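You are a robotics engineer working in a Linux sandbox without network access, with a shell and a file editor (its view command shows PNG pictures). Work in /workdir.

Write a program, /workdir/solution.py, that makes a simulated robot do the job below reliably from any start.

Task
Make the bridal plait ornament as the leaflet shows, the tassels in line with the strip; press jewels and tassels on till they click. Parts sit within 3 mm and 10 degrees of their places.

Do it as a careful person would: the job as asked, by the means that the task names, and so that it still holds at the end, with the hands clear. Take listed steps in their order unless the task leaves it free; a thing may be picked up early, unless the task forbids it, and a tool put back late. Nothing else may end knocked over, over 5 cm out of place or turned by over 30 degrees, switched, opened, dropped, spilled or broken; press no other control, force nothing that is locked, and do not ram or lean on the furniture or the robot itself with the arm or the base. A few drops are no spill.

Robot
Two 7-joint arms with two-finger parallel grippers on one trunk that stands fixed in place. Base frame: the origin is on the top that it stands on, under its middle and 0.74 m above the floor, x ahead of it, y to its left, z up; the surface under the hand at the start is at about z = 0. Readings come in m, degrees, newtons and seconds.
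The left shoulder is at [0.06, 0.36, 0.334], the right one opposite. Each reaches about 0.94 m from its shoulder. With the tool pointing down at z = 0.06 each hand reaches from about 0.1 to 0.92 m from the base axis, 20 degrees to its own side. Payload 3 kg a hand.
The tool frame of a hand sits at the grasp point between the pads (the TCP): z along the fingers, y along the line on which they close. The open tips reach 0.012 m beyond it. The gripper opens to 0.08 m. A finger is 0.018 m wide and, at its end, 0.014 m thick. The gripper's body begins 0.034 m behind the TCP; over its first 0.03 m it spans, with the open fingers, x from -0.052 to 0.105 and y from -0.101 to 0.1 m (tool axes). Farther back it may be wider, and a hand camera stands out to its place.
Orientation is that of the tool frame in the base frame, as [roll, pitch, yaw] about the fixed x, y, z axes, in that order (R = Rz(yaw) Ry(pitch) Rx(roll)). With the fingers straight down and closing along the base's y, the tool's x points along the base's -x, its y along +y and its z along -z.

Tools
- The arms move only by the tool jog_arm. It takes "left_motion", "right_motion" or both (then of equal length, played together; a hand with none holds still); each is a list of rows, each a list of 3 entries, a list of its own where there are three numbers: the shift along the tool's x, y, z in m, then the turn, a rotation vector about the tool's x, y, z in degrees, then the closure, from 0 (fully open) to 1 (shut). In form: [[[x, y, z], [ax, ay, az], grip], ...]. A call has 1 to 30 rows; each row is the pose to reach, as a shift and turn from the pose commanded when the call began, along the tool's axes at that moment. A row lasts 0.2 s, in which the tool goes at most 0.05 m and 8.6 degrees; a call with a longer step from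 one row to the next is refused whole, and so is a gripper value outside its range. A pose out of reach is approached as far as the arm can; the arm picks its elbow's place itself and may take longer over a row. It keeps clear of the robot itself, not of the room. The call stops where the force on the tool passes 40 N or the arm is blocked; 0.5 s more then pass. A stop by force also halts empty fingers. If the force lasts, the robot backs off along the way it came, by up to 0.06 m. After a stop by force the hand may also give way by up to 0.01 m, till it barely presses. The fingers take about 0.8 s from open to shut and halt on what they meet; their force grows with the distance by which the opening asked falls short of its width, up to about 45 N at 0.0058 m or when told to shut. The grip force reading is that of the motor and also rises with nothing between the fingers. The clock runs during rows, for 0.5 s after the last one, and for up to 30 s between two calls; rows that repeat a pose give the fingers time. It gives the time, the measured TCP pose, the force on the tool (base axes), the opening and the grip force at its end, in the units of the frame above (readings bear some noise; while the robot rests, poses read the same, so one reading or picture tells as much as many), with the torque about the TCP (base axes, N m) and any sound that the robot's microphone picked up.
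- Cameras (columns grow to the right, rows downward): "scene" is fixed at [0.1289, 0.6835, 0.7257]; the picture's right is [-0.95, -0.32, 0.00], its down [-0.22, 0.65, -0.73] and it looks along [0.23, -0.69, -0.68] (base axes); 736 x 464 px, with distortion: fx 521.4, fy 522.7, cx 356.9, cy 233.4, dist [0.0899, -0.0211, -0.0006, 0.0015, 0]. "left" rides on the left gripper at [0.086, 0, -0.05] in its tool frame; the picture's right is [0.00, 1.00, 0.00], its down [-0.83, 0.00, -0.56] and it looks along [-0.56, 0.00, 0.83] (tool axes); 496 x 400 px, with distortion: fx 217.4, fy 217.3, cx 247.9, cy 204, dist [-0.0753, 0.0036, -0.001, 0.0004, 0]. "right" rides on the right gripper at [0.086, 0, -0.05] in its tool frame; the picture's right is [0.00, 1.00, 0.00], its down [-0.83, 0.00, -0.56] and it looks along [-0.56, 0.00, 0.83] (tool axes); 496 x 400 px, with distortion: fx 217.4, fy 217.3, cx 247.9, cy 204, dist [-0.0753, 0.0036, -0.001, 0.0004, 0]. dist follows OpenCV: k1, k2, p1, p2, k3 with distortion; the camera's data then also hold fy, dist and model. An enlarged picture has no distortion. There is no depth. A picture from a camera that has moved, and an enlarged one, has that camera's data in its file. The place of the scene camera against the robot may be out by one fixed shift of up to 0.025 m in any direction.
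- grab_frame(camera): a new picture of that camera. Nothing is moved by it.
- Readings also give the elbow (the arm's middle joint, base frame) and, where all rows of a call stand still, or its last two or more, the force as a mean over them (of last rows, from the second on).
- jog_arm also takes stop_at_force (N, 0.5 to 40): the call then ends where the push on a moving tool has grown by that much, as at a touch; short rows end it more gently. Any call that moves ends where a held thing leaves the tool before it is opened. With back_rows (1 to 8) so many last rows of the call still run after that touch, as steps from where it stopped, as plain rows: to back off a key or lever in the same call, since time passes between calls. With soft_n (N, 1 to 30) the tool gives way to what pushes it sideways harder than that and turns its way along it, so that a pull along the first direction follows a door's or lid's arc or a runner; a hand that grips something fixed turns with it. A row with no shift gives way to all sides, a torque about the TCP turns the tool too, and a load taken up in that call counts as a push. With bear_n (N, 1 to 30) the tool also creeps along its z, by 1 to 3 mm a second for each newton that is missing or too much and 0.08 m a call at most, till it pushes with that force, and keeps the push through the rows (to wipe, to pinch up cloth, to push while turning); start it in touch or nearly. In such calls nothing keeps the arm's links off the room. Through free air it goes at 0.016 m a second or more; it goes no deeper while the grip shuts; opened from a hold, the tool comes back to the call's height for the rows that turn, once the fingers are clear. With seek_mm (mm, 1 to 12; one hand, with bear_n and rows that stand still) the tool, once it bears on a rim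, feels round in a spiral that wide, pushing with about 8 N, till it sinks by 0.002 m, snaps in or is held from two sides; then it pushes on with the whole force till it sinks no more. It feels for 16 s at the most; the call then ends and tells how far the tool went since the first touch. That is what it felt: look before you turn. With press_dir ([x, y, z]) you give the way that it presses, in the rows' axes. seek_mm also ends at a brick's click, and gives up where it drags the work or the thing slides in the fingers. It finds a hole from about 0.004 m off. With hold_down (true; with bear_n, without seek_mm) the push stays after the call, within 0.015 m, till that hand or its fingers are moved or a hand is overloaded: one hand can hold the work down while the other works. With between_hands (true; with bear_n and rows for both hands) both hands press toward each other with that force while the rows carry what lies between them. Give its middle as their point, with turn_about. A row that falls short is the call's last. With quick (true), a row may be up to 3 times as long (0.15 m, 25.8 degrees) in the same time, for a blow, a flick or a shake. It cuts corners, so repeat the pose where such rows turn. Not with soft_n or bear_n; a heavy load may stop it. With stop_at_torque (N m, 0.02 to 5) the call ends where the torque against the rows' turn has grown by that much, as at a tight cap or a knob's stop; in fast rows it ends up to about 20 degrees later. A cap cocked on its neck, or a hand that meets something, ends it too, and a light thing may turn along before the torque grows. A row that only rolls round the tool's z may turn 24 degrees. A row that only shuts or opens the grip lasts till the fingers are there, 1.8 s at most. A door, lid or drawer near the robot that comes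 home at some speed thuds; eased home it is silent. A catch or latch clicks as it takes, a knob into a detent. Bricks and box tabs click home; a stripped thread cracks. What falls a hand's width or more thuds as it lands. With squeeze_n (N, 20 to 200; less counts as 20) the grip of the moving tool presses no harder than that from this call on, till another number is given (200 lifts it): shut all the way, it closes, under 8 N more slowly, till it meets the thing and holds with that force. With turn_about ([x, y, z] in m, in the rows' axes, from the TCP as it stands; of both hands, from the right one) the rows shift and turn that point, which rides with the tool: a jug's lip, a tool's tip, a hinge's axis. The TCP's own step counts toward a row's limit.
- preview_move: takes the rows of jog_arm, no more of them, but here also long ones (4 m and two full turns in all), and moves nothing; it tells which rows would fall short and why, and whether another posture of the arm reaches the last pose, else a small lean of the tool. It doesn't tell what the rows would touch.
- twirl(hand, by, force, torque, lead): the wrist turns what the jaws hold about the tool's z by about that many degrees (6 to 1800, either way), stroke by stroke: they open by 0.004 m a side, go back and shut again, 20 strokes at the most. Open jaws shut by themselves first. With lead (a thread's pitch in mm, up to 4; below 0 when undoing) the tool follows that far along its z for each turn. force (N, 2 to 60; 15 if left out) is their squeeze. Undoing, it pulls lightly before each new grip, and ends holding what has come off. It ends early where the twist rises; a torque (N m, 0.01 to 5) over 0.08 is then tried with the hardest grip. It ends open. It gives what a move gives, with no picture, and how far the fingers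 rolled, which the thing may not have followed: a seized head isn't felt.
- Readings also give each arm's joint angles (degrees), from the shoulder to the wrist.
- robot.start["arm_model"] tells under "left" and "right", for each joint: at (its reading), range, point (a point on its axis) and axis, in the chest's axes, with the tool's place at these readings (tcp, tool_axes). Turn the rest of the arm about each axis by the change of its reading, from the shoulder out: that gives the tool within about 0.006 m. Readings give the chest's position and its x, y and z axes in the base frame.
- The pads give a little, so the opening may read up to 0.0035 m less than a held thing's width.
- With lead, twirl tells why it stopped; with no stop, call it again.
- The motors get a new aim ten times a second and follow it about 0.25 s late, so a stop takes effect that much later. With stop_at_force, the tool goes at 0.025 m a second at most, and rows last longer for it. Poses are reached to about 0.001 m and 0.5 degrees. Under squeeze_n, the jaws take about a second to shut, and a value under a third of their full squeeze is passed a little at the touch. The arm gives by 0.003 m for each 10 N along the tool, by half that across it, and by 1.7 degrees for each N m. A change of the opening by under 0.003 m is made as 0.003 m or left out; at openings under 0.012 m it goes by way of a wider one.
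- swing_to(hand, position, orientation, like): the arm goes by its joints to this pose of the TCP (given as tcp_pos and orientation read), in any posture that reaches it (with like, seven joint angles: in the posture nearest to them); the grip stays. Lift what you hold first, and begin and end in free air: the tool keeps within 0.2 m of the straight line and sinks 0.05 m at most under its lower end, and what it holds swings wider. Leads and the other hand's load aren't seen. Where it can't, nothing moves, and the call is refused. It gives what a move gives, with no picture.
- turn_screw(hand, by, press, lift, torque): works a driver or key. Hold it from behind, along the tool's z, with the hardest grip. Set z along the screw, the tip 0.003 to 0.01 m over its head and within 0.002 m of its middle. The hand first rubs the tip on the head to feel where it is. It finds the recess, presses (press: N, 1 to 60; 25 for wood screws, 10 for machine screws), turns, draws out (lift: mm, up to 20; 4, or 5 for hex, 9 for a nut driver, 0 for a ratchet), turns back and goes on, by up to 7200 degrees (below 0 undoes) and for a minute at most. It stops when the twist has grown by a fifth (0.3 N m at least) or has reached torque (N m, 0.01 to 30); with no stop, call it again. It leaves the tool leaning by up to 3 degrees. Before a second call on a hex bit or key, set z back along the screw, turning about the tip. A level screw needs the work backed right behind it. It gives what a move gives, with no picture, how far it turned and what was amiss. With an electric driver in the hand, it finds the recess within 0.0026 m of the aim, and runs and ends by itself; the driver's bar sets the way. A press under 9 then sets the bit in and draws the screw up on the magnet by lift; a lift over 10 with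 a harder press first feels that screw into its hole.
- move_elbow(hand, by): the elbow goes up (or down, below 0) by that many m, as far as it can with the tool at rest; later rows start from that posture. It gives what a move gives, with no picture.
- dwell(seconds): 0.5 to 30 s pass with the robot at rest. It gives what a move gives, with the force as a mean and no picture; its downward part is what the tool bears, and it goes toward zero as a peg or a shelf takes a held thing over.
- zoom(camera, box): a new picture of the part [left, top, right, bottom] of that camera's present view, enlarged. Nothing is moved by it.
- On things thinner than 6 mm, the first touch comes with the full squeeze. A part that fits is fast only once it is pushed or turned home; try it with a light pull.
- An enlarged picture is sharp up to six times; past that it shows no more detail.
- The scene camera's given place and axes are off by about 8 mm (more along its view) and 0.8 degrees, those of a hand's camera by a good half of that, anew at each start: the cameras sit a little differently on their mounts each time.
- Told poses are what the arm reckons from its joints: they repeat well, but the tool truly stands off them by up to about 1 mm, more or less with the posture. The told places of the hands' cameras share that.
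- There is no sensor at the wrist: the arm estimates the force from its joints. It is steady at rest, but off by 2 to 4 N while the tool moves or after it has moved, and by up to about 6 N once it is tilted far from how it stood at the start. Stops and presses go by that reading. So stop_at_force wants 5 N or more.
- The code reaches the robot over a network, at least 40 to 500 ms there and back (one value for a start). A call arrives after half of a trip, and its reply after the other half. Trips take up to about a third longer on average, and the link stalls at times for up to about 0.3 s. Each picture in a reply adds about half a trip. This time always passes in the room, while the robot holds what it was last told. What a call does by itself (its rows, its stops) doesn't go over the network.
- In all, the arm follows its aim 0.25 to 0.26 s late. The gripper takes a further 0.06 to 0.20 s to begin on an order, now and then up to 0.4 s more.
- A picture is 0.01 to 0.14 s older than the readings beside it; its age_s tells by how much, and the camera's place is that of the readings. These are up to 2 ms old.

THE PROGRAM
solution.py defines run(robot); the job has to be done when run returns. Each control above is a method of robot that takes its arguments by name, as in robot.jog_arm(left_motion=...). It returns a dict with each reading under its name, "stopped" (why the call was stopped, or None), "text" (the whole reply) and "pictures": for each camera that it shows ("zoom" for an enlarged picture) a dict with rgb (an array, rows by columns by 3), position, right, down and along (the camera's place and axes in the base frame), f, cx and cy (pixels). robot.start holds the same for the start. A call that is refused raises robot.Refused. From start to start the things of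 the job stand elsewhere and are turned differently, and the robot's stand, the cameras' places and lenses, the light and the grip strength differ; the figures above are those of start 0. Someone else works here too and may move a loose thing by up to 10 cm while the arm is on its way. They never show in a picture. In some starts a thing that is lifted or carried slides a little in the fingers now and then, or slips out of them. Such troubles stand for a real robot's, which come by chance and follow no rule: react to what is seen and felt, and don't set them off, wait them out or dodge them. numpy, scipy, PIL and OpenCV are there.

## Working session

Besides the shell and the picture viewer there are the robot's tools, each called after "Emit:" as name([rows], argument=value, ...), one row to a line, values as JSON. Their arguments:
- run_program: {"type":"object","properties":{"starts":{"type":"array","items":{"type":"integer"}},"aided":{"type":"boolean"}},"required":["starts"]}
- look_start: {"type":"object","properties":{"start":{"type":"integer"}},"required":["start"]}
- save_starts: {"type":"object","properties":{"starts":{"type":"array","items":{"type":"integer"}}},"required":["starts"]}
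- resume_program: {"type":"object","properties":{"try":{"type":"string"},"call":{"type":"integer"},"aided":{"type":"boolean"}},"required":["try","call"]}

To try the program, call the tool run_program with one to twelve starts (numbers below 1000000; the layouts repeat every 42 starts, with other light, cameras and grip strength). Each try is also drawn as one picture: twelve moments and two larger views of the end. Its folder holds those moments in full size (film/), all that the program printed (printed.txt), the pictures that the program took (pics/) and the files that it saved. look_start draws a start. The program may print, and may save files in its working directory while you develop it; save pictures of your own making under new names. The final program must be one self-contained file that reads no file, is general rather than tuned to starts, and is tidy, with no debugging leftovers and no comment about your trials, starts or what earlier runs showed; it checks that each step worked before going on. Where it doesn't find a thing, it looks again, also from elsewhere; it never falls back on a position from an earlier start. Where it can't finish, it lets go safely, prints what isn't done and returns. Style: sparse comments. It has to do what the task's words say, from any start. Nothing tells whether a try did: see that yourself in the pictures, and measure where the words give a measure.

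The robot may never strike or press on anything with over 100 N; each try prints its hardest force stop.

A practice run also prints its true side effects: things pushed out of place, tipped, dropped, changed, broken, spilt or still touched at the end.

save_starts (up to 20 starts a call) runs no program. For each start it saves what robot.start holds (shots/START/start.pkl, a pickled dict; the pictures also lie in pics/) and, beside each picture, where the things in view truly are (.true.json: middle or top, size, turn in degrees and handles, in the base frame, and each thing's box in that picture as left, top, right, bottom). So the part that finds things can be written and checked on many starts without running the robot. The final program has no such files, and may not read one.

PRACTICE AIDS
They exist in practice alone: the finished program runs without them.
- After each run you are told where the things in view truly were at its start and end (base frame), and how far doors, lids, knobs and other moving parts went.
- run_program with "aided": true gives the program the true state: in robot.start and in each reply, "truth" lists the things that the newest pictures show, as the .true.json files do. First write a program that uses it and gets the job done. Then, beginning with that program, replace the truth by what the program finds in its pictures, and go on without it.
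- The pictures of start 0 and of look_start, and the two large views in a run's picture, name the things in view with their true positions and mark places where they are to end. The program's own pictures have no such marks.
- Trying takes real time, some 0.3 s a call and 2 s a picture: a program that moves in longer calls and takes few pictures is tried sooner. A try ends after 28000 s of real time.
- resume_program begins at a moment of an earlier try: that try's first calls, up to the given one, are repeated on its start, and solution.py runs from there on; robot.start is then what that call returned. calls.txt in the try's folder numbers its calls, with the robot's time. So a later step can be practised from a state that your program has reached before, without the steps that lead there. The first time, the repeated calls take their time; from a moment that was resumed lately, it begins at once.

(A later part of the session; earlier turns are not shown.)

```bash
cd /workdir && cat mk.sh && wc -l src/*.py && cat src/a_geom.py && cat src/c_arm.py
```

```text
#!/bin/bash
cd /workdir; cat src/a_geom.py src/b_vision.py src/bb_overview.py src/c_arm.py src/d_room.py src/e_job.py > solution.py
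[ "$1" = t ] && cat dev/trace.py >> solution.py
python -m py_compile solution.py && wc -l solution.py
  100 src/a_geom.py
  270 src/b_vision.py
  147 src/bb_overview.py
  234 src/c_arm.py
  299 src/d_room.py
  467 src/e_job.py
 1517 total
import contextlib
import copy
import functools
import heapq
import itertools
from types import SimpleNamespace
from typing import NamedTuple

import cv2
import numpy as np
from scipy.optimize import least_squares
from scipy.spatial.distance import cdist
from scipy.spatial.transform import Rotation

MM = 0.001
UP = np.array([0.0, 0.0, 1.0])


# ---------------------------------------------------------------- geometry

def first(entry):
    return entry[0]


def unit(v):
    return v / (np.linalg.norm(v, axis=-1, keepdims=True) + 1e-12)


def wrap(angle):
    return (angle + 180) % 360 - 180


def bearing(v):
    return np.degrees(np.arctan2(v[1], v[0]))


def level(angle):
    return np.array([np.cos(np.radians(angle)), np.sin(np.radians(angle)), 0.0])


def apart(a, b):
    return np.hypot(a[0] - b[0], a[1] - b[1])


def at_height(p, z):
    return np.array([p[0], p[1], z])


def turn(vector):
    return Rotation.from_rotvec(vector, degrees=True).as_matrix()


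def tool_axes(heading, tilt=0.0):
    """Fingers down with the camera toward `heading`; a positive tilt raises the camera."""
    c, s = np.cos(np.radians(tilt)), np.sin(np.radians(tilt))
    x, z = level(heading) * c + UP * s, level(heading) * s - UP * c
    return np.column_stack([x, level(heading - 90), z])


def heading_of(axes):
    return bearing(axes[:, 1]) + 90


def lean(axes):
    return np.degrees(np.arccos(np.clip(axes[2, 2], -1, 1)))


def relative(pose, frame):
    return (pose[0] - frame[0]) @ frame[1], frame[1].T @ pose[1]


def carried(pose, frame):
    return frame[0] + frame[1] @ pose[0], frame[1] @ pose[1]


class View:
    """An enlarged hand picture with the camera's mounting error taken out."""

    def __init__(self, picture, mount):
        self.rgb = picture.get("rgb")
        self.f, self.centre = picture["f"], np.array([picture["cx"], picture["cy"]])
        self.told_axes = np.column_stack([picture[k] for k in ("right", "down", "along")])
        self.told_place = np.array(picture["position"])
        self.remount(mount)

    def remount(self, mount):
        self.place = self.told_place + self.told_axes @ mount[:3]
        self.axes = self.told_axes @ turn(mount[3:])

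    def project(self, points):
        q = (points - self.place) @ self.axes
        return self.centre + self.f * q[..., :2] / np.maximum(q[..., 2:], 1e-3)

    def scale(self, point):
        return self.f / ((point - self.place) @ self.axes[:, 2])

    def hit(self, pixel, z):
        ray = self.axes @ np.append((pixel - self.centre) / self.f, 1)
        return self.place + ray * (z - self.place[2]) / ray[2]


# ---------------------------------------------------------------- arms

CAMERA_PLACE = np.array([0.086, 0.0, -0.05])
CAMERA_AXES = np.array([[0, -0.827, -0.562], [1, 0, 0], [0, -0.562, 0.827]])
TRAVEL_Z = 0.072
FULL_OPENING = 0.08


class Setback(Exception):
    """A step did not work; the job looks again and retries."""


class Slipped(Setback):
    """The robot felt a part leave the fingers."""


class Mishap(Setback):
    """The room is not as it was mapped: the hand met something hard, or a stud is gone."""


class Obstructed(Setback):
    """Something that is not on the map may be in the way."""


class Lost(Setback):
    """A part is not where it was last seen."""


class Hemmed(Setback):
    """The fingers cannot get at a part."""


class Chain:
    """Kinematics of one arm, from the robot's own model."""

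    def __init__(self, start, name):
        model = {key: np.array(value) for key, value in start["arm_model"][name].items()}
        self.zero, self.tool = model["at"], model["tool_axes"].T
        self.hinges = unit(model["axis"])
        self.points = np.vstack([model["point"], model["tcp"]]) + start["chest position"]

    def forward(self, joints):
        turns = turn(self.hinges * (joints - self.zero)[:, None])
        points, hinges, frame = [self.points[0]], [], np.eye(3)
        for i, link in enumerate(np.diff(self.points, axis=0)):
            hinges.append(frame @ self.hinges[i])
            frame = frame @ turns[i]
            points.append(points[-1] + frame @ link)
        return np.array(points), np.array(hinges), frame @ self.tool

    def solve(self, place, axes, guess):
        """Joint angles for the pose, with the upper arm's twist kept as guessed."""
        joints, free = np.array(guess, float), [0, 1, 3, 4, 5, 6]
        for _ in range(40):
            points, hinges, frame = self.forward(joints)
            error = np.append(place - points[-1], 0.3 * Rotation.from_matrix(axes @ frame.T).as_rotvec())
            jacobian = np.hstack([np.cross(hinges, points[-1] - points[:-1]), 0.3 * hinges])[free]
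            step = np.degrees(np.linalg.solve(jacobian @ jacobian.T + 1e-4 * np.eye(6), jacobian @ error))
            joints[free] += step * min(1, 20 / (np.abs(step).max() + 1e-9))
        return joints


class Arm:
    def __init__(self, robot, name):
        self.robot, self.name = robot, name
        self.chain = Chain(robot.start, name)
        self.side = 1 if name == "left" else -1
        self.shoulder = self.chain.points[0]
        self.lens = robot.start["pictures"][name]
        self.mount = np.zeros(6)
        self.opening = FULL_OPENING
        self.parked = self.clicked = False
        self.read(robot.start)
        self.aim = self.pose

    def read(self, reply):
        self.stopped = reply.get("stopped") or ""
        self.clicked |= any(sound in str(reply.get("heard")) for sound in ("snap", "click"))
        self.place = np.array(reply[self.name + "_tcp_pos"])
        self.axes = Rotation.from_euler("xyz", reply[self.name + "_orientation"], degrees=True).as_matrix()
        self.joints = np.array(reply[self.name + "_joint angles"])
        self.width = reply[self.name + "_width"]

    @property
    def pose(self):
        return self.place, self.axes

    def polar(self, place, axes):
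        """Radius, azimuth and height about the shoulder, then wrist roll and tilt."""
        azimuth = bearing(place - self.shoulder)
        roll = wrap(self.side * (bearing(axes[:, 1]) - 90 - azimuth) + 45) - 45
        tilt = np.degrees(np.arctan2(axes[2, 0], -axes[2, 2]))
        return np.array([apart(place, self.shoulder), azimuth, place[2], roll, tilt])

    def route(self, poses, step=0.04, swing=7.0):
        """Poses from here through `poses`, on arcs about the shoulder and within the wrist's roll."""
        out, last = [], self.polar(*self.aim)
        for pose in poses:
            goal = self.polar(*pose)
            d = goal - last
            length = np.linalg.norm([d[0], np.radians(d[1]) * max(goal[0], last[0]), d[2]])
            angle = np.hypot(d[1] + self.side * d[3], d[4])
            for share in np.linspace(0, 1, int(max(length / step, angle / swing)) + 2)[1:]:
                radius, azimuth, z, roll, tilt = last + share * d
                out.append((at_height(self.shoulder + radius * level(azimuth), z),
                            tool_axes(180 + azimuth + self.side * roll, tilt)))
            last = goal
        return out

    def rows(self, poses):
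        """The poses as rows for the robot, with a turn that runs on smoothly past half a revolution."""
        rows, last = [], np.zeros(3)
        for shift, axes in (relative(pose, self.aim) for pose in poses[:30]):
            vector = Rotation.from_matrix(axes).as_rotvec(degrees=True)
            last = min(vector, vector - 360 * unit(vector), key=lambda v: np.linalg.norm(v - last))
            rows.append([shift.tolist(), last.tolist(), 1 - min(self.opening / FULL_OPENING, 1)])
        return {self.name + "_motion": rows}

    def jog(self, poses, **options):
        self.parked = False
        self.read(self.robot.jog_arm(**self.rows(poses), **options))
        self.aim = poses[-1]
        if "as much as was asked" in self.stopped:
            self.aim = at_height(self.aim[0], self.place[2]), self.aim[1]
        else:
            self.check_stop()

    def check_stop(self):
        if self.stopped:
            self.aim = self.pose
            raise (Slipped if "left the tool" in self.stopped else Mishap)(self.stopped)

    def move(self, *poses, step=0.04):
        path = self.route(poses, step)
        for row in range(0, len(path), 30):
            self.jog(path[row:row + 30])
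            if np.linalg.norm(self.place - self.aim[0]) > 3 * MM:
                self.aim = self.pose
                raise Setback(f"the {self.name} arm fell short")

    def feel(self, z, force=9, step=0.003):
        """Go straight down to z, or until the tool meets that force."""
        place, axes = self.aim
        heights = np.linspace(place[2], z, min(int(abs(place[2] - z) / step) + 2, 31))[1:]
        self.jog([(at_height(place, height), axes) for height in heights], stop_at_force=force)

    def ease(self):
        """Take the load off a tool that is pressing down."""
        if self.place[2] > self.aim[0][2] + MM:
            self.jog([(at_height(self.aim[0], self.place[2]), self.aim[1])])

    def grip(self, opening, rows=1):
        """Drive the jaws to the opening. A soft part that gives way may be reported as having left them."""
        self.opening = opening
        with contextlib.suppress(Slipped):
            self.jog([self.aim] * rows)

    def lift(self, z=TRAVEL_Z):
        place, axes = self.aim
        if place[2] < z - MM:
            heights = [h for h in place[2] + np.array([2, 5, 9, 15, 24]) * MM if h < z]
            self.move(*[(at_height(place, height), axes) for height in [*heights, z]], step=0.015)

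    def reaches(self, poses):
        try:
            return "fall short" not in self.robot.preview_move(**self.rows(self.route(poses, 0.2, 50)))["text"]
        except self.robot.Refused:
            return False

    def strain(self, place, axes):
        """How awkward a pose is for this arm: 0 is easy, infinite is out of range."""
        radius, azimuth, _, roll, _ = self.polar(place - 0.21 * axes[:, 2], axes)
        fold = radius + 0.13 * max(-axes[:, 2] @ level(azimuth), 0)
        room = np.linalg.norm(place - 0.28 * axes[:, 2] - self.shoulder * [1, -1, 1])
        if not (fold > 0.345 and radius < 0.785 and -195 < roll < 105 and room > 0.15):
            return np.inf
        excess = [(0.42 - fold) / 0.05, (radius - 0.72) / 0.05, (abs(roll + 45) - 115) / 30, (0.2 - room) / 0.04]
        return sum(max(value, 0) ** 2 for value in excess)

    def twist(self, pose, other):
        """The cost of rolling the wrist from one pose to the other."""
        return abs(self.polar(*pose)[3] - self.polar(*other)[3]) / 150

    def raise_elbow(self):
        if abs(self.joints[2]) > 25:
            with contextlib.suppress(self.robot.Refused):
                self.read(self.robot.move_elbow(hand=self.name, by=0.2))

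    def swing(self, place, axes):
        """Go by the joints to a pose in free air, ending with the elbow up."""
        _, azimuth, _, roll, _ = self.polar(place, axes)
        joints = self.chain.solve(place, axes, [-self.side * azimuth, 20, 0, 125, 0, 45, roll])
        orientation = Rotation.from_matrix(axes).as_euler("xyz", degrees=True)
        try:
            self.read(self.robot.swing_to(hand=self.name, position=place.tolist(),
                                          orientation=orientation.tolist(), like=joints.tolist()))
        except self.robot.Refused:
            return self.move((place, axes))
        self.parked, self.aim = False, (place, axes)
        self.check_stop()

    def home(self, z):
        return np.array([0.29, -0.1 * self.side, z]), tool_axes(180 - 70 * self.side)

    def park(self):
        if not self.parked:
            self.opening = FULL_OPENING
            if self.place[2] < 0.33:
                self.move((at_height(self.aim[0], 0.34), self.aim[1]))
            self.swing(at_height(self.shoulder + [0.47, 0, 0], 0.5), tool_axes(180))
            self.parked = True

    def camera(self):
        axes = self.axes @ CAMERA_AXES
        told = dict(position=self.place + self.axes @ CAMERA_PLACE,
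                    right=axes[:, 0], down=axes[:, 1], along=axes[:, 2])
        return View({**self.lens, **told}, self.mount)

    def zoom(self, box):
        picture = self.robot.zoom(camera=self.name, box=[int(v) for v in box])["pictures"]["zoom"]
        return View(picture, self.mount)

    def look(self, point, radius):
        """An enlarged picture of what lies within `radius` of the point."""
        camera = self.camera()
        ring = point + radius * np.array([level(a) for a in range(0, 360, 45)]) @ camera.axes.T
        ideal = (camera.project(ring) - camera.centre) / camera.f
        r2 = np.minimum((ideal ** 2).sum(1, keepdims=True), 3)
        pixels = camera.centre + camera.f * ideal * (1 + self.lens["dist"][0] * r2 + self.lens["dist"][1] * r2 ** 2)
        size = np.array(self.lens["rgb"].shape[1::-1])
        low = np.clip(pixels.min(0), 0, size - 30)
        return self.zoom([*low, *np.clip(pixels.max(0), low + 30, size)])
```

```bash
cd /workdir && cat src/d_room.py
```

```text
# ---------------------------------------------------------------- what the hand must keep clear of

def lattice(x, y, z, step):
    sides = [np.linspace(a, b, int(np.ceil(abs(b - a) / step)) + 1) for a, b in (x, y, z)]
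    return np.array(list(itertools.product(*sides))) * MM


HAND_BODY = np.vstack([
    *[lattice((x, x), (-102, 102), (-34, -34), 6) for x in (-20, 0, 20)],
    lattice((-24, 24), (-102, 102), (-100, -55), 24), lattice((-52, -28), (-25, 25), (-44.5, -44.5), 7),
    lattice((-52, -52), (-25, 25), (-90, -52), 8), lattice((74, 98), (-22, 22), (-52, -52), 12),
    lattice((74, 106), (-22, 22), (-80, -62), 22), lattice((-65, 30), (-65, 65), (-140, -110), 35),
    lathe([(z, 48) for z in (-150, -200, -250, -290)], 12)])
GUARDED = np.flatnonzero((np.abs(HAND_BODY[:, :2]) < [0.026, 0.015]).any(1) | (HAND_BODY[:, 2] < -0.1))
FINGER = np.vstack([lattice((-9, 9), (0, thick), (z, z), 4.6)
                    for z, thick in ((12.4, 14), (8, 15), (3, 15), (-5, 16), (-15, 22), (-25, 27))])


def fingers(opening):
    return [(FINGER + [0, opening / 2, 0]) * [1, side, 1] for side in (1, -1)]


def hand_points(opening):
    return np.vstack([HAND_BODY, *fingers(opening)])


def overlap(point, place, axes):
    """How far (mm) the pads reach down past the point, or within 2 mm of it."""
    (x, _, z), (down_x, _, down_z) = (point - place) @ axes / MM, -axes[2]
    to_tip, to_edge, slope = 12.4 - z, 9 - np.sign(down_x) * x, abs(down_x) + 1e-6
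    return min((to_tip + 2 * slope) / down_z, (to_edge + 2 * down_z) / slope, to_tip * down_z + to_edge * slope)


class Seat:
    """A place on the strip, and the part that has been fitted there."""

    def __init__(self, kind, colour, stud, z, pin_z, name, below=None):
        self.kind, self.colour, self.stud, self.z, self.pin_z = kind, colour, stud, z, pin_z
        self.name, self.below, self.part = name, below, None

    def takes(self, part):
        return part.kind is self.kind and part.colour == self.colour


class Room:
    """Heights over the table's grid, from the overviews, the strip's pose and the parts."""

    def __init__(self, arms):
        self.arms, self.bases = arms, np.array([arm.shoulder for arm in arms])
        wreaths = [Seat(kind, colour, (along, 0), STRIP_Z, SHOULDER_Z, f"{colour} wreath on stud {i}")
                   for i, (along, kind, colour, _) in enumerate(PATTERN, 1)]
        jewels = [Seat(JEWEL, colour, (along, 0), 0.0308, SHOULDER_Z, f"{colour} jewel on stud {i}", wreaths[i - 1])
                  for i, (along, _, _, colour) in enumerate(PATTERN, 1)]
        tassels = [Seat(TASSEL, None, stud, 0.0205, COLLAR_Z, f"tassel {i}") for i, stud in enumerate(TASSEL_STUDS, 1)]
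        self.seats, self.loose, self.phantoms = wreaths + jewels + tassels, [], []
        self.origin = self.heading = None

    @property
    def fitted(self):
        return [seat.part for seat in self.seats if seat.part]

    def credible(self, part):
        disproved = any(other.kind is part.kind and apart(other.middle, part.middle) < 0.015 for other in self.phantoms)
        return not self.tall[cells(part.middle)] and (part.score > 0.8 or not disproved)

    def base(self, point):
        return self.bases[int(point[1] < 0)]

    def berth(self, point):
        """The nearest place where the hand can turn freely beside an arm's base."""
        base = self.base(point)
        return point + max(0.215 - apart(point, base), 0) * level(bearing(point - base))

    def on_strip(self, along, across, z=0.0):
        return self.origin + (along * level(self.heading) + across * level(self.heading + 90)) * MM + z * UP

    def outline(self, *profile):
        return np.array([self.on_strip(along, side * half) for along, half in profile for side in (1, -1)])

    def in_the_way(self, seat):
        """The loose parts that lie where the seat's part is to go."""
        wanted = seat.kind.shape.points @ turn(self.heading * UP).T + self.on_strip(*seat.stud)
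        return [part for part in self.loose if cdist(np.vstack(part.pieces)[:, :2], wanted[:, :2]).min() < 3 * MM]

    def map_surroundings(self, overviews):
        """The wall and the table's end, the leaning leaflet, the cloth and the robot's own feet."""
        board = fill(np.zeros(GRID, np.float32), self.outline((-275, 135), (400, 135)), 1) > 0
        middle = cells(self.origin)[1]
        left = np.arange(GRID[1]) > cells(np.mean([overview.eye for overview in overviews], 0))[1]
        pale, red, green = (np.where(left, *[getattr(overview.seen, name) for overview in overviews]) * ~board
                            for name in ("pale", "red", "green"))
        self.tall = np.zeros(GRID, np.float32)
        beyond = pale[250:600].mean(0) > 0.6
        beyond[middle:] = np.maximum.accumulate(beyond[middle:])
        beyond[middle::-1] = np.maximum.accumulate(beyond[middle::-1])
        self.tall[:, beyond] = self.tall[-20:] = self.tall[:, :70] = 0.3
        pale[:cells(self.origin)[0] + 125] = pale[:, beyond] = 0
        for leaflet in blobs(morph(morph(pale, cv2.MORPH_CLOSE, 9), cv2.MORPH_OPEN, 25) > 0.6, 6000):
            behind = np.cumsum(np.maximum.accumulate(leaflet), 0)
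            self.tall = np.maximum(self.tall, np.float32(np.minimum(behind * MM / 0.36, 0.27)))
        for cloth in blobs(morph(np.maximum(red, green), cv2.MORPH_CLOSE, 7) > 0.5, 3000):
            inside = cv2.distanceTransform(np.uint8(cloth), cv2.DIST_L2, 3)
            self.tall = np.maximum(self.tall, cloth * np.minimum(0.038 + 0.6 * MM * inside, 0.068))
        self.tall = morph(self.tall, cv2.MORPH_DILATE, 9)
        for centre, radius in [(base, 80) for base in self.bases] + [(np.array([-0.03, 0, 0]), 92)]:
            fill(self.tall, centre + lathe([(0, radius)], 32), 0.45)

    def refresh(self, without=None):
        self.ground = fill(np.zeros(GRID, np.float32), self.outline((-268, 130), (392, 130)), BOARD_Z)
        for profile in ([(-195, 9), (-180, 27), (-156, 33), (142, 19)], [(142, 19), (149, 36), (164, 36), (197, 8)],
                        [(-210, 15), (-195, 15)], [(-135, 44), (-123, 44)], [(88, 33), (100, 33)]):
            fill(self.ground, self.outline(*profile), STRIP_Z)
        pegs = [self.on_strip(along, -95) for along in range(-93, 333, 85)]
        for peg in pegs:
            fill(self.ground, peg + lathe([(0, 8)]), PEG_Z)
        pieces = [peg + lathe([(27, 3)]) for peg in pegs]
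        pieces += [self.on_strip(*seat.stud, seat.pin_z) + PIN.points for seat in self.seats]
        pieces += [piece for part in self.loose + self.fitted if part is not without for piece in part.pieces]
        relief = self.ground.copy()
        for piece in sorted(pieces, key=lambda piece: piece[:, 2].max()):
            fill(relief, piece, piece[:, 2].max())
        self.relief = np.maximum(morph(relief, cv2.MORPH_DILATE, 3), self.tall)

    def rise(self, points, place, axes):
        """How far the hand, given as its points, has to go up from this pose to clear everything."""
        points = points @ axes.T + place
        if np.linalg.norm((points[GUARDED] - self.base(place))[:, :2], axis=1).min() < 0.105:
            return np.inf
        return (self.relief[cells(points)] - points[:, 2]).max() + 1.3 * MM

    def free_spots(self, radius):
        """Level places on the board or the table with nothing within the radius."""
        size = 2 * radius / MM
        high, low = morph(self.relief, cv2.MORPH_DILATE, size), morph(self.relief, cv2.MORPH_ERODE, size)
        return [spot(cell, low[cell]) for cell in itertools.product(range(230, 560, 10), range(400, 1200, 25))
                if high[cell] == low[cell] < STRIP_Z - MM]


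# ---------------------------------------------------------------- choosing grasps

TILTS = (0, 15, -15, 30, -25, -33, 42, 52, 58)
RELAY_COST = 5


class Plan(NamedTuple):
    """Take a part with the tool at `pick`; fit it, or set it down to take it anew, with the tool at `drop`."""
    cost: float
    arm: Arm
    handle: Handle
    pick: tuple
    drop: tuple = None
    fits: bool = False


def handle_headings(part, handle, step):
    """Headings of the tool at which the jaws close on the handle, each with how askew they would be."""
    across = part.axes[:, list(handle.across)]
    closing = np.linalg.svd(across[:2].T)[2][-1]
    for heading in bearing(closing) + 90 + np.arange(0, 360, step):
        skew = np.abs(level(heading - 90) @ across).max()
        if skew < (0.25 if part.kind.snaps else 0.45):
            yield heading, skew


def beside(point, axes):
    """The pose from which the hand camera looks nearly straight down on the point."""
    return at_height(point - 0.068 * level(heading_of(axes)), TRAVEL_Z), axes


class Planner:
    """Finds ways to bring a part to its seat, or to a place and posture from which that is easier."""

    def __init__(self, room, part, seat):
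        self.room, self.part, self.seat = room, part, seat
        self.stud = room.on_strip(*seat.stud, seat.z)
        room.refresh(without=part)

    def plans(self):
        """All plans, the cheapest first."""
        queue, order, relays = [], itertools.count(), 0
        for plan in itertools.chain(*map(self.picks, self.room.arms)):
            if self.seat.takes(self.part) and plan.handle.fits:
                queue.append((plan.cost, next(order), plan._replace(fits=True)))
            queue.append((plan.cost + RELAY_COST + self.righting(plan)[0][0], next(order), plan))
        heapq.heapify(queue)
        while queue:
            plan = heapq.heappop(queue)[2]
            if plan.drop:
                yield plan
                continue
            relays += not plan.fits
            if plan := self.fitting(plan) if plan.fits else self.setting_down(plan):
                heapq.heappush(queue, (plan.cost - 0.1 * relays * (not plan.fits), next(order), plan))

    def picks(self, arm):
        """The grasps that the arm can make without touching anything else."""
        room, part = self.room, self.part
        handles, step, tilts = part.kind.handles, 15, TILTS
        if apart(part.middle, room.base(part.middle)) < 0.145:
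            handles = handles + [rake for handle in handles for rake in handle.rakes()]
            step, tilts = 5, (*TILTS, -29.5, 46)
        for handle in handles:
            shifts = (0, 3, -3, 6, -6, 8, -8, 10, -10) if handle.aside else (0, 3, -3)
            centre = part.place + part.axes @ handle.centre * MM
            top = centre + abs(part.axes[2] @ handle.ridge) * MM * UP
            hand = hand_points(handle.opening)
            for (heading, skew), tilt in itertools.product(handle_headings(part, handle, step), tilts):
                axes = tool_axes(heading, tilt)
                cost = arm.strain(centre, axes) + abs(tilt) / 25 + 8 * skew + part.trouble[arm.name]
                cost += abs(handle.aside) / 7 + (1.5 if arm.parked else arm.twist((centre, axes), arm.aim))
                cost += 3 * sum(np.abs(axes - balk).max() < 0.35 for balk in part.balks)
                for shift in shifts if cost < np.inf else ():
                    place = centre - axes @ [shift, handle.aside, handle.depth] * MM
                    place[2] += np.clip(room.rise(hand, place, axes), 0, 1)
                    bite = overlap(top, place, axes)
                    if bite > 2:
                        snug = max(room.rise(hand, place + 3 * MM * level(a), axes) for a in range(45, 360, 90)) > MM
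                        yield Plan(cost + abs(shift) / 3 + max(5 - bite, 0) + snug, arm, handle, (place, axes))
                        if not snug:
                            break

    def fitting(self, plan):
        """The plan completed by the tool's pose on the seat, if the part can be fitted from this grasp."""
        room, part, arm = self.room, self.part, plan.arm
        offset, held = relative(part.pose, plan.pick)
        tilt = np.degrees(np.arctan2(held[0, 2], -held[2, 2]))
        if abs(tilt) > 31 or part.kind.snaps and (abs(tilt) > 16 or lean(part.axes) > 4):
            return None
        options = []
        for heading in [180 * (held[0, 0] < 0)] if part.kind is TASSEL else range(0, 360, 15):
            axes = tool_axes(room.heading + heading, tilt)
            place = self.stud - axes @ offset
            fall = 0 if part.kind.snaps else max(room.rise(hand_points(plan.handle.opening), place, axes), 0)
            cost = max(arm.strain(place, axes), arm.strain(*beside(place, axes))) + arm.twist((place, axes), plan.pick)
            cost += abs(tilt) / 15 + 2 * abs(level(heading)[1]) ** 3
            if fall < 7 * MM and cost < np.inf and room.rise(HAND_BODY, *beside(place, axes)) < 0:
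                options.append(plan._replace(cost=plan.cost + cost, drop=(place + fall * UP, axes)))
        return min(options, key=lambda option: option.cost, default=None)

    def righting(self, plan):
        """The tool's tilts for setting the part down, each with the cost of the regrasps left, the best first."""
        kind, held, options = self.part.kind, plan.pick[1].T @ self.part.axes, []
        for tilt in TILTS:
            axes = tool_axes(0, tilt) @ held
            regrasps = np.interp(lean(axes), [0, kind.settles, kind.settles + 8, 100, 125, 180], [0, 3, 12, 15, 28, 32])
            topple = max(np.ptp(kind.shape.points @ axes[2]) / MM - 28, 0) / 2
            options.append((regrasps + topple + abs(tilt) / 40, tilt))
        return sorted(options)

    def spots(self):
        """Free places, each with the cost of going by way of it."""
        def reach(arm, point):
            return min(arm.strain(point, tool_axes(bearing(arm.shoulder - point))), 6)

        spots, kept = [], []
        for margin, cost in ((0.03, RELAY_COST), (0.012, RELAY_COST + 1.5)):
            for place in self.room.free_spots(self.part.kind.shape.radius + margin):
                onward = min(reach(arm, place) + reach(arm, self.stud) for arm in self.room.arms)
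                repeats = sum(apart(place, visit) < 0.04 for visit in self.part.visits)
                spots.append((cost + onward + repeats + 3 * apart(place, self.part.middle), place))
        for cost, place in sorted(spots, key=first):
            if all(apart(place, other) > 0.045 for _, other in kept):
                kept.append((cost, place))
        return kept

    def regrasping(self, plan, drop, pose):
        """How awkward it will be to take the part again, once it has this pose."""
        if lean(pose[1]) > 45:
            tilted = [(drop[0], tool_axes(heading_of(drop[1]), tilt)) for tilt in (52, -33)]
            blocked = sum(self.room.rise(hand_points(plan.handle.opening), *grasp) > 4 * MM for grasp in tilted)
            return 4 * blocked + sum(min(plan.arm.strain(*grasp), 4) for grasp in tilted)
        if self.part.kind is not TASSEL:
            return 0
        return min(8, *(arm.strain(pose[0], tool_axes(bearing(pose[1][:, 0]) + flip)) + 1.5 * (arm is not plan.arm)
                        + arm.strain(self.stud, tool_axes(self.room.heading + flip))
                        + arm.strain(*beside(self.stud, tool_axes(self.room.heading + flip)))
                        for arm in self.room.arms for flip in (0, 180)))

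    def setting_down(self, plan):
        """The plan completed by a free place where the part ends as near to upright as this grasp allows."""
        shape, (offset, held) = self.part.kind.shape, relative(self.part.pose, plan.pick)
        hand, load = hand_points(plan.handle.opening), shape.points @ held.T + offset
        options, best = [], plan._replace(cost=np.inf)
        for (cost, tilt), (detour, place), heading in itertools.product(self.righting(plan)[:2], self.spots,
                                                                        range(0, 360, 30)):
            axes = tool_axes(heading, tilt)
            place = at_height(place - axes @ (offset + held @ shape.middle), place[2] - (load @ axes[2]).min() + MM / 2)
            options.append((plan.cost + cost + detour + plan.arm.strain(place, axes), (place, axes)))
        for cost, drop in sorted(options, key=first):
            if cost >= best.cost:
                break
            fall = max(self.room.rise(hand, *drop), 0)
            cost += fall / (3 * MM) + plan.arm.twist(drop, plan.pick)
            cost += self.regrasping(plan, drop, carried((offset, held), drop))
            if fall < 10 * MM and cost < best.cost:
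                best = plan._replace(cost=cost, drop=(drop[0] + fall * UP, drop[1]))
        return best if best.cost < np.inf else None
```

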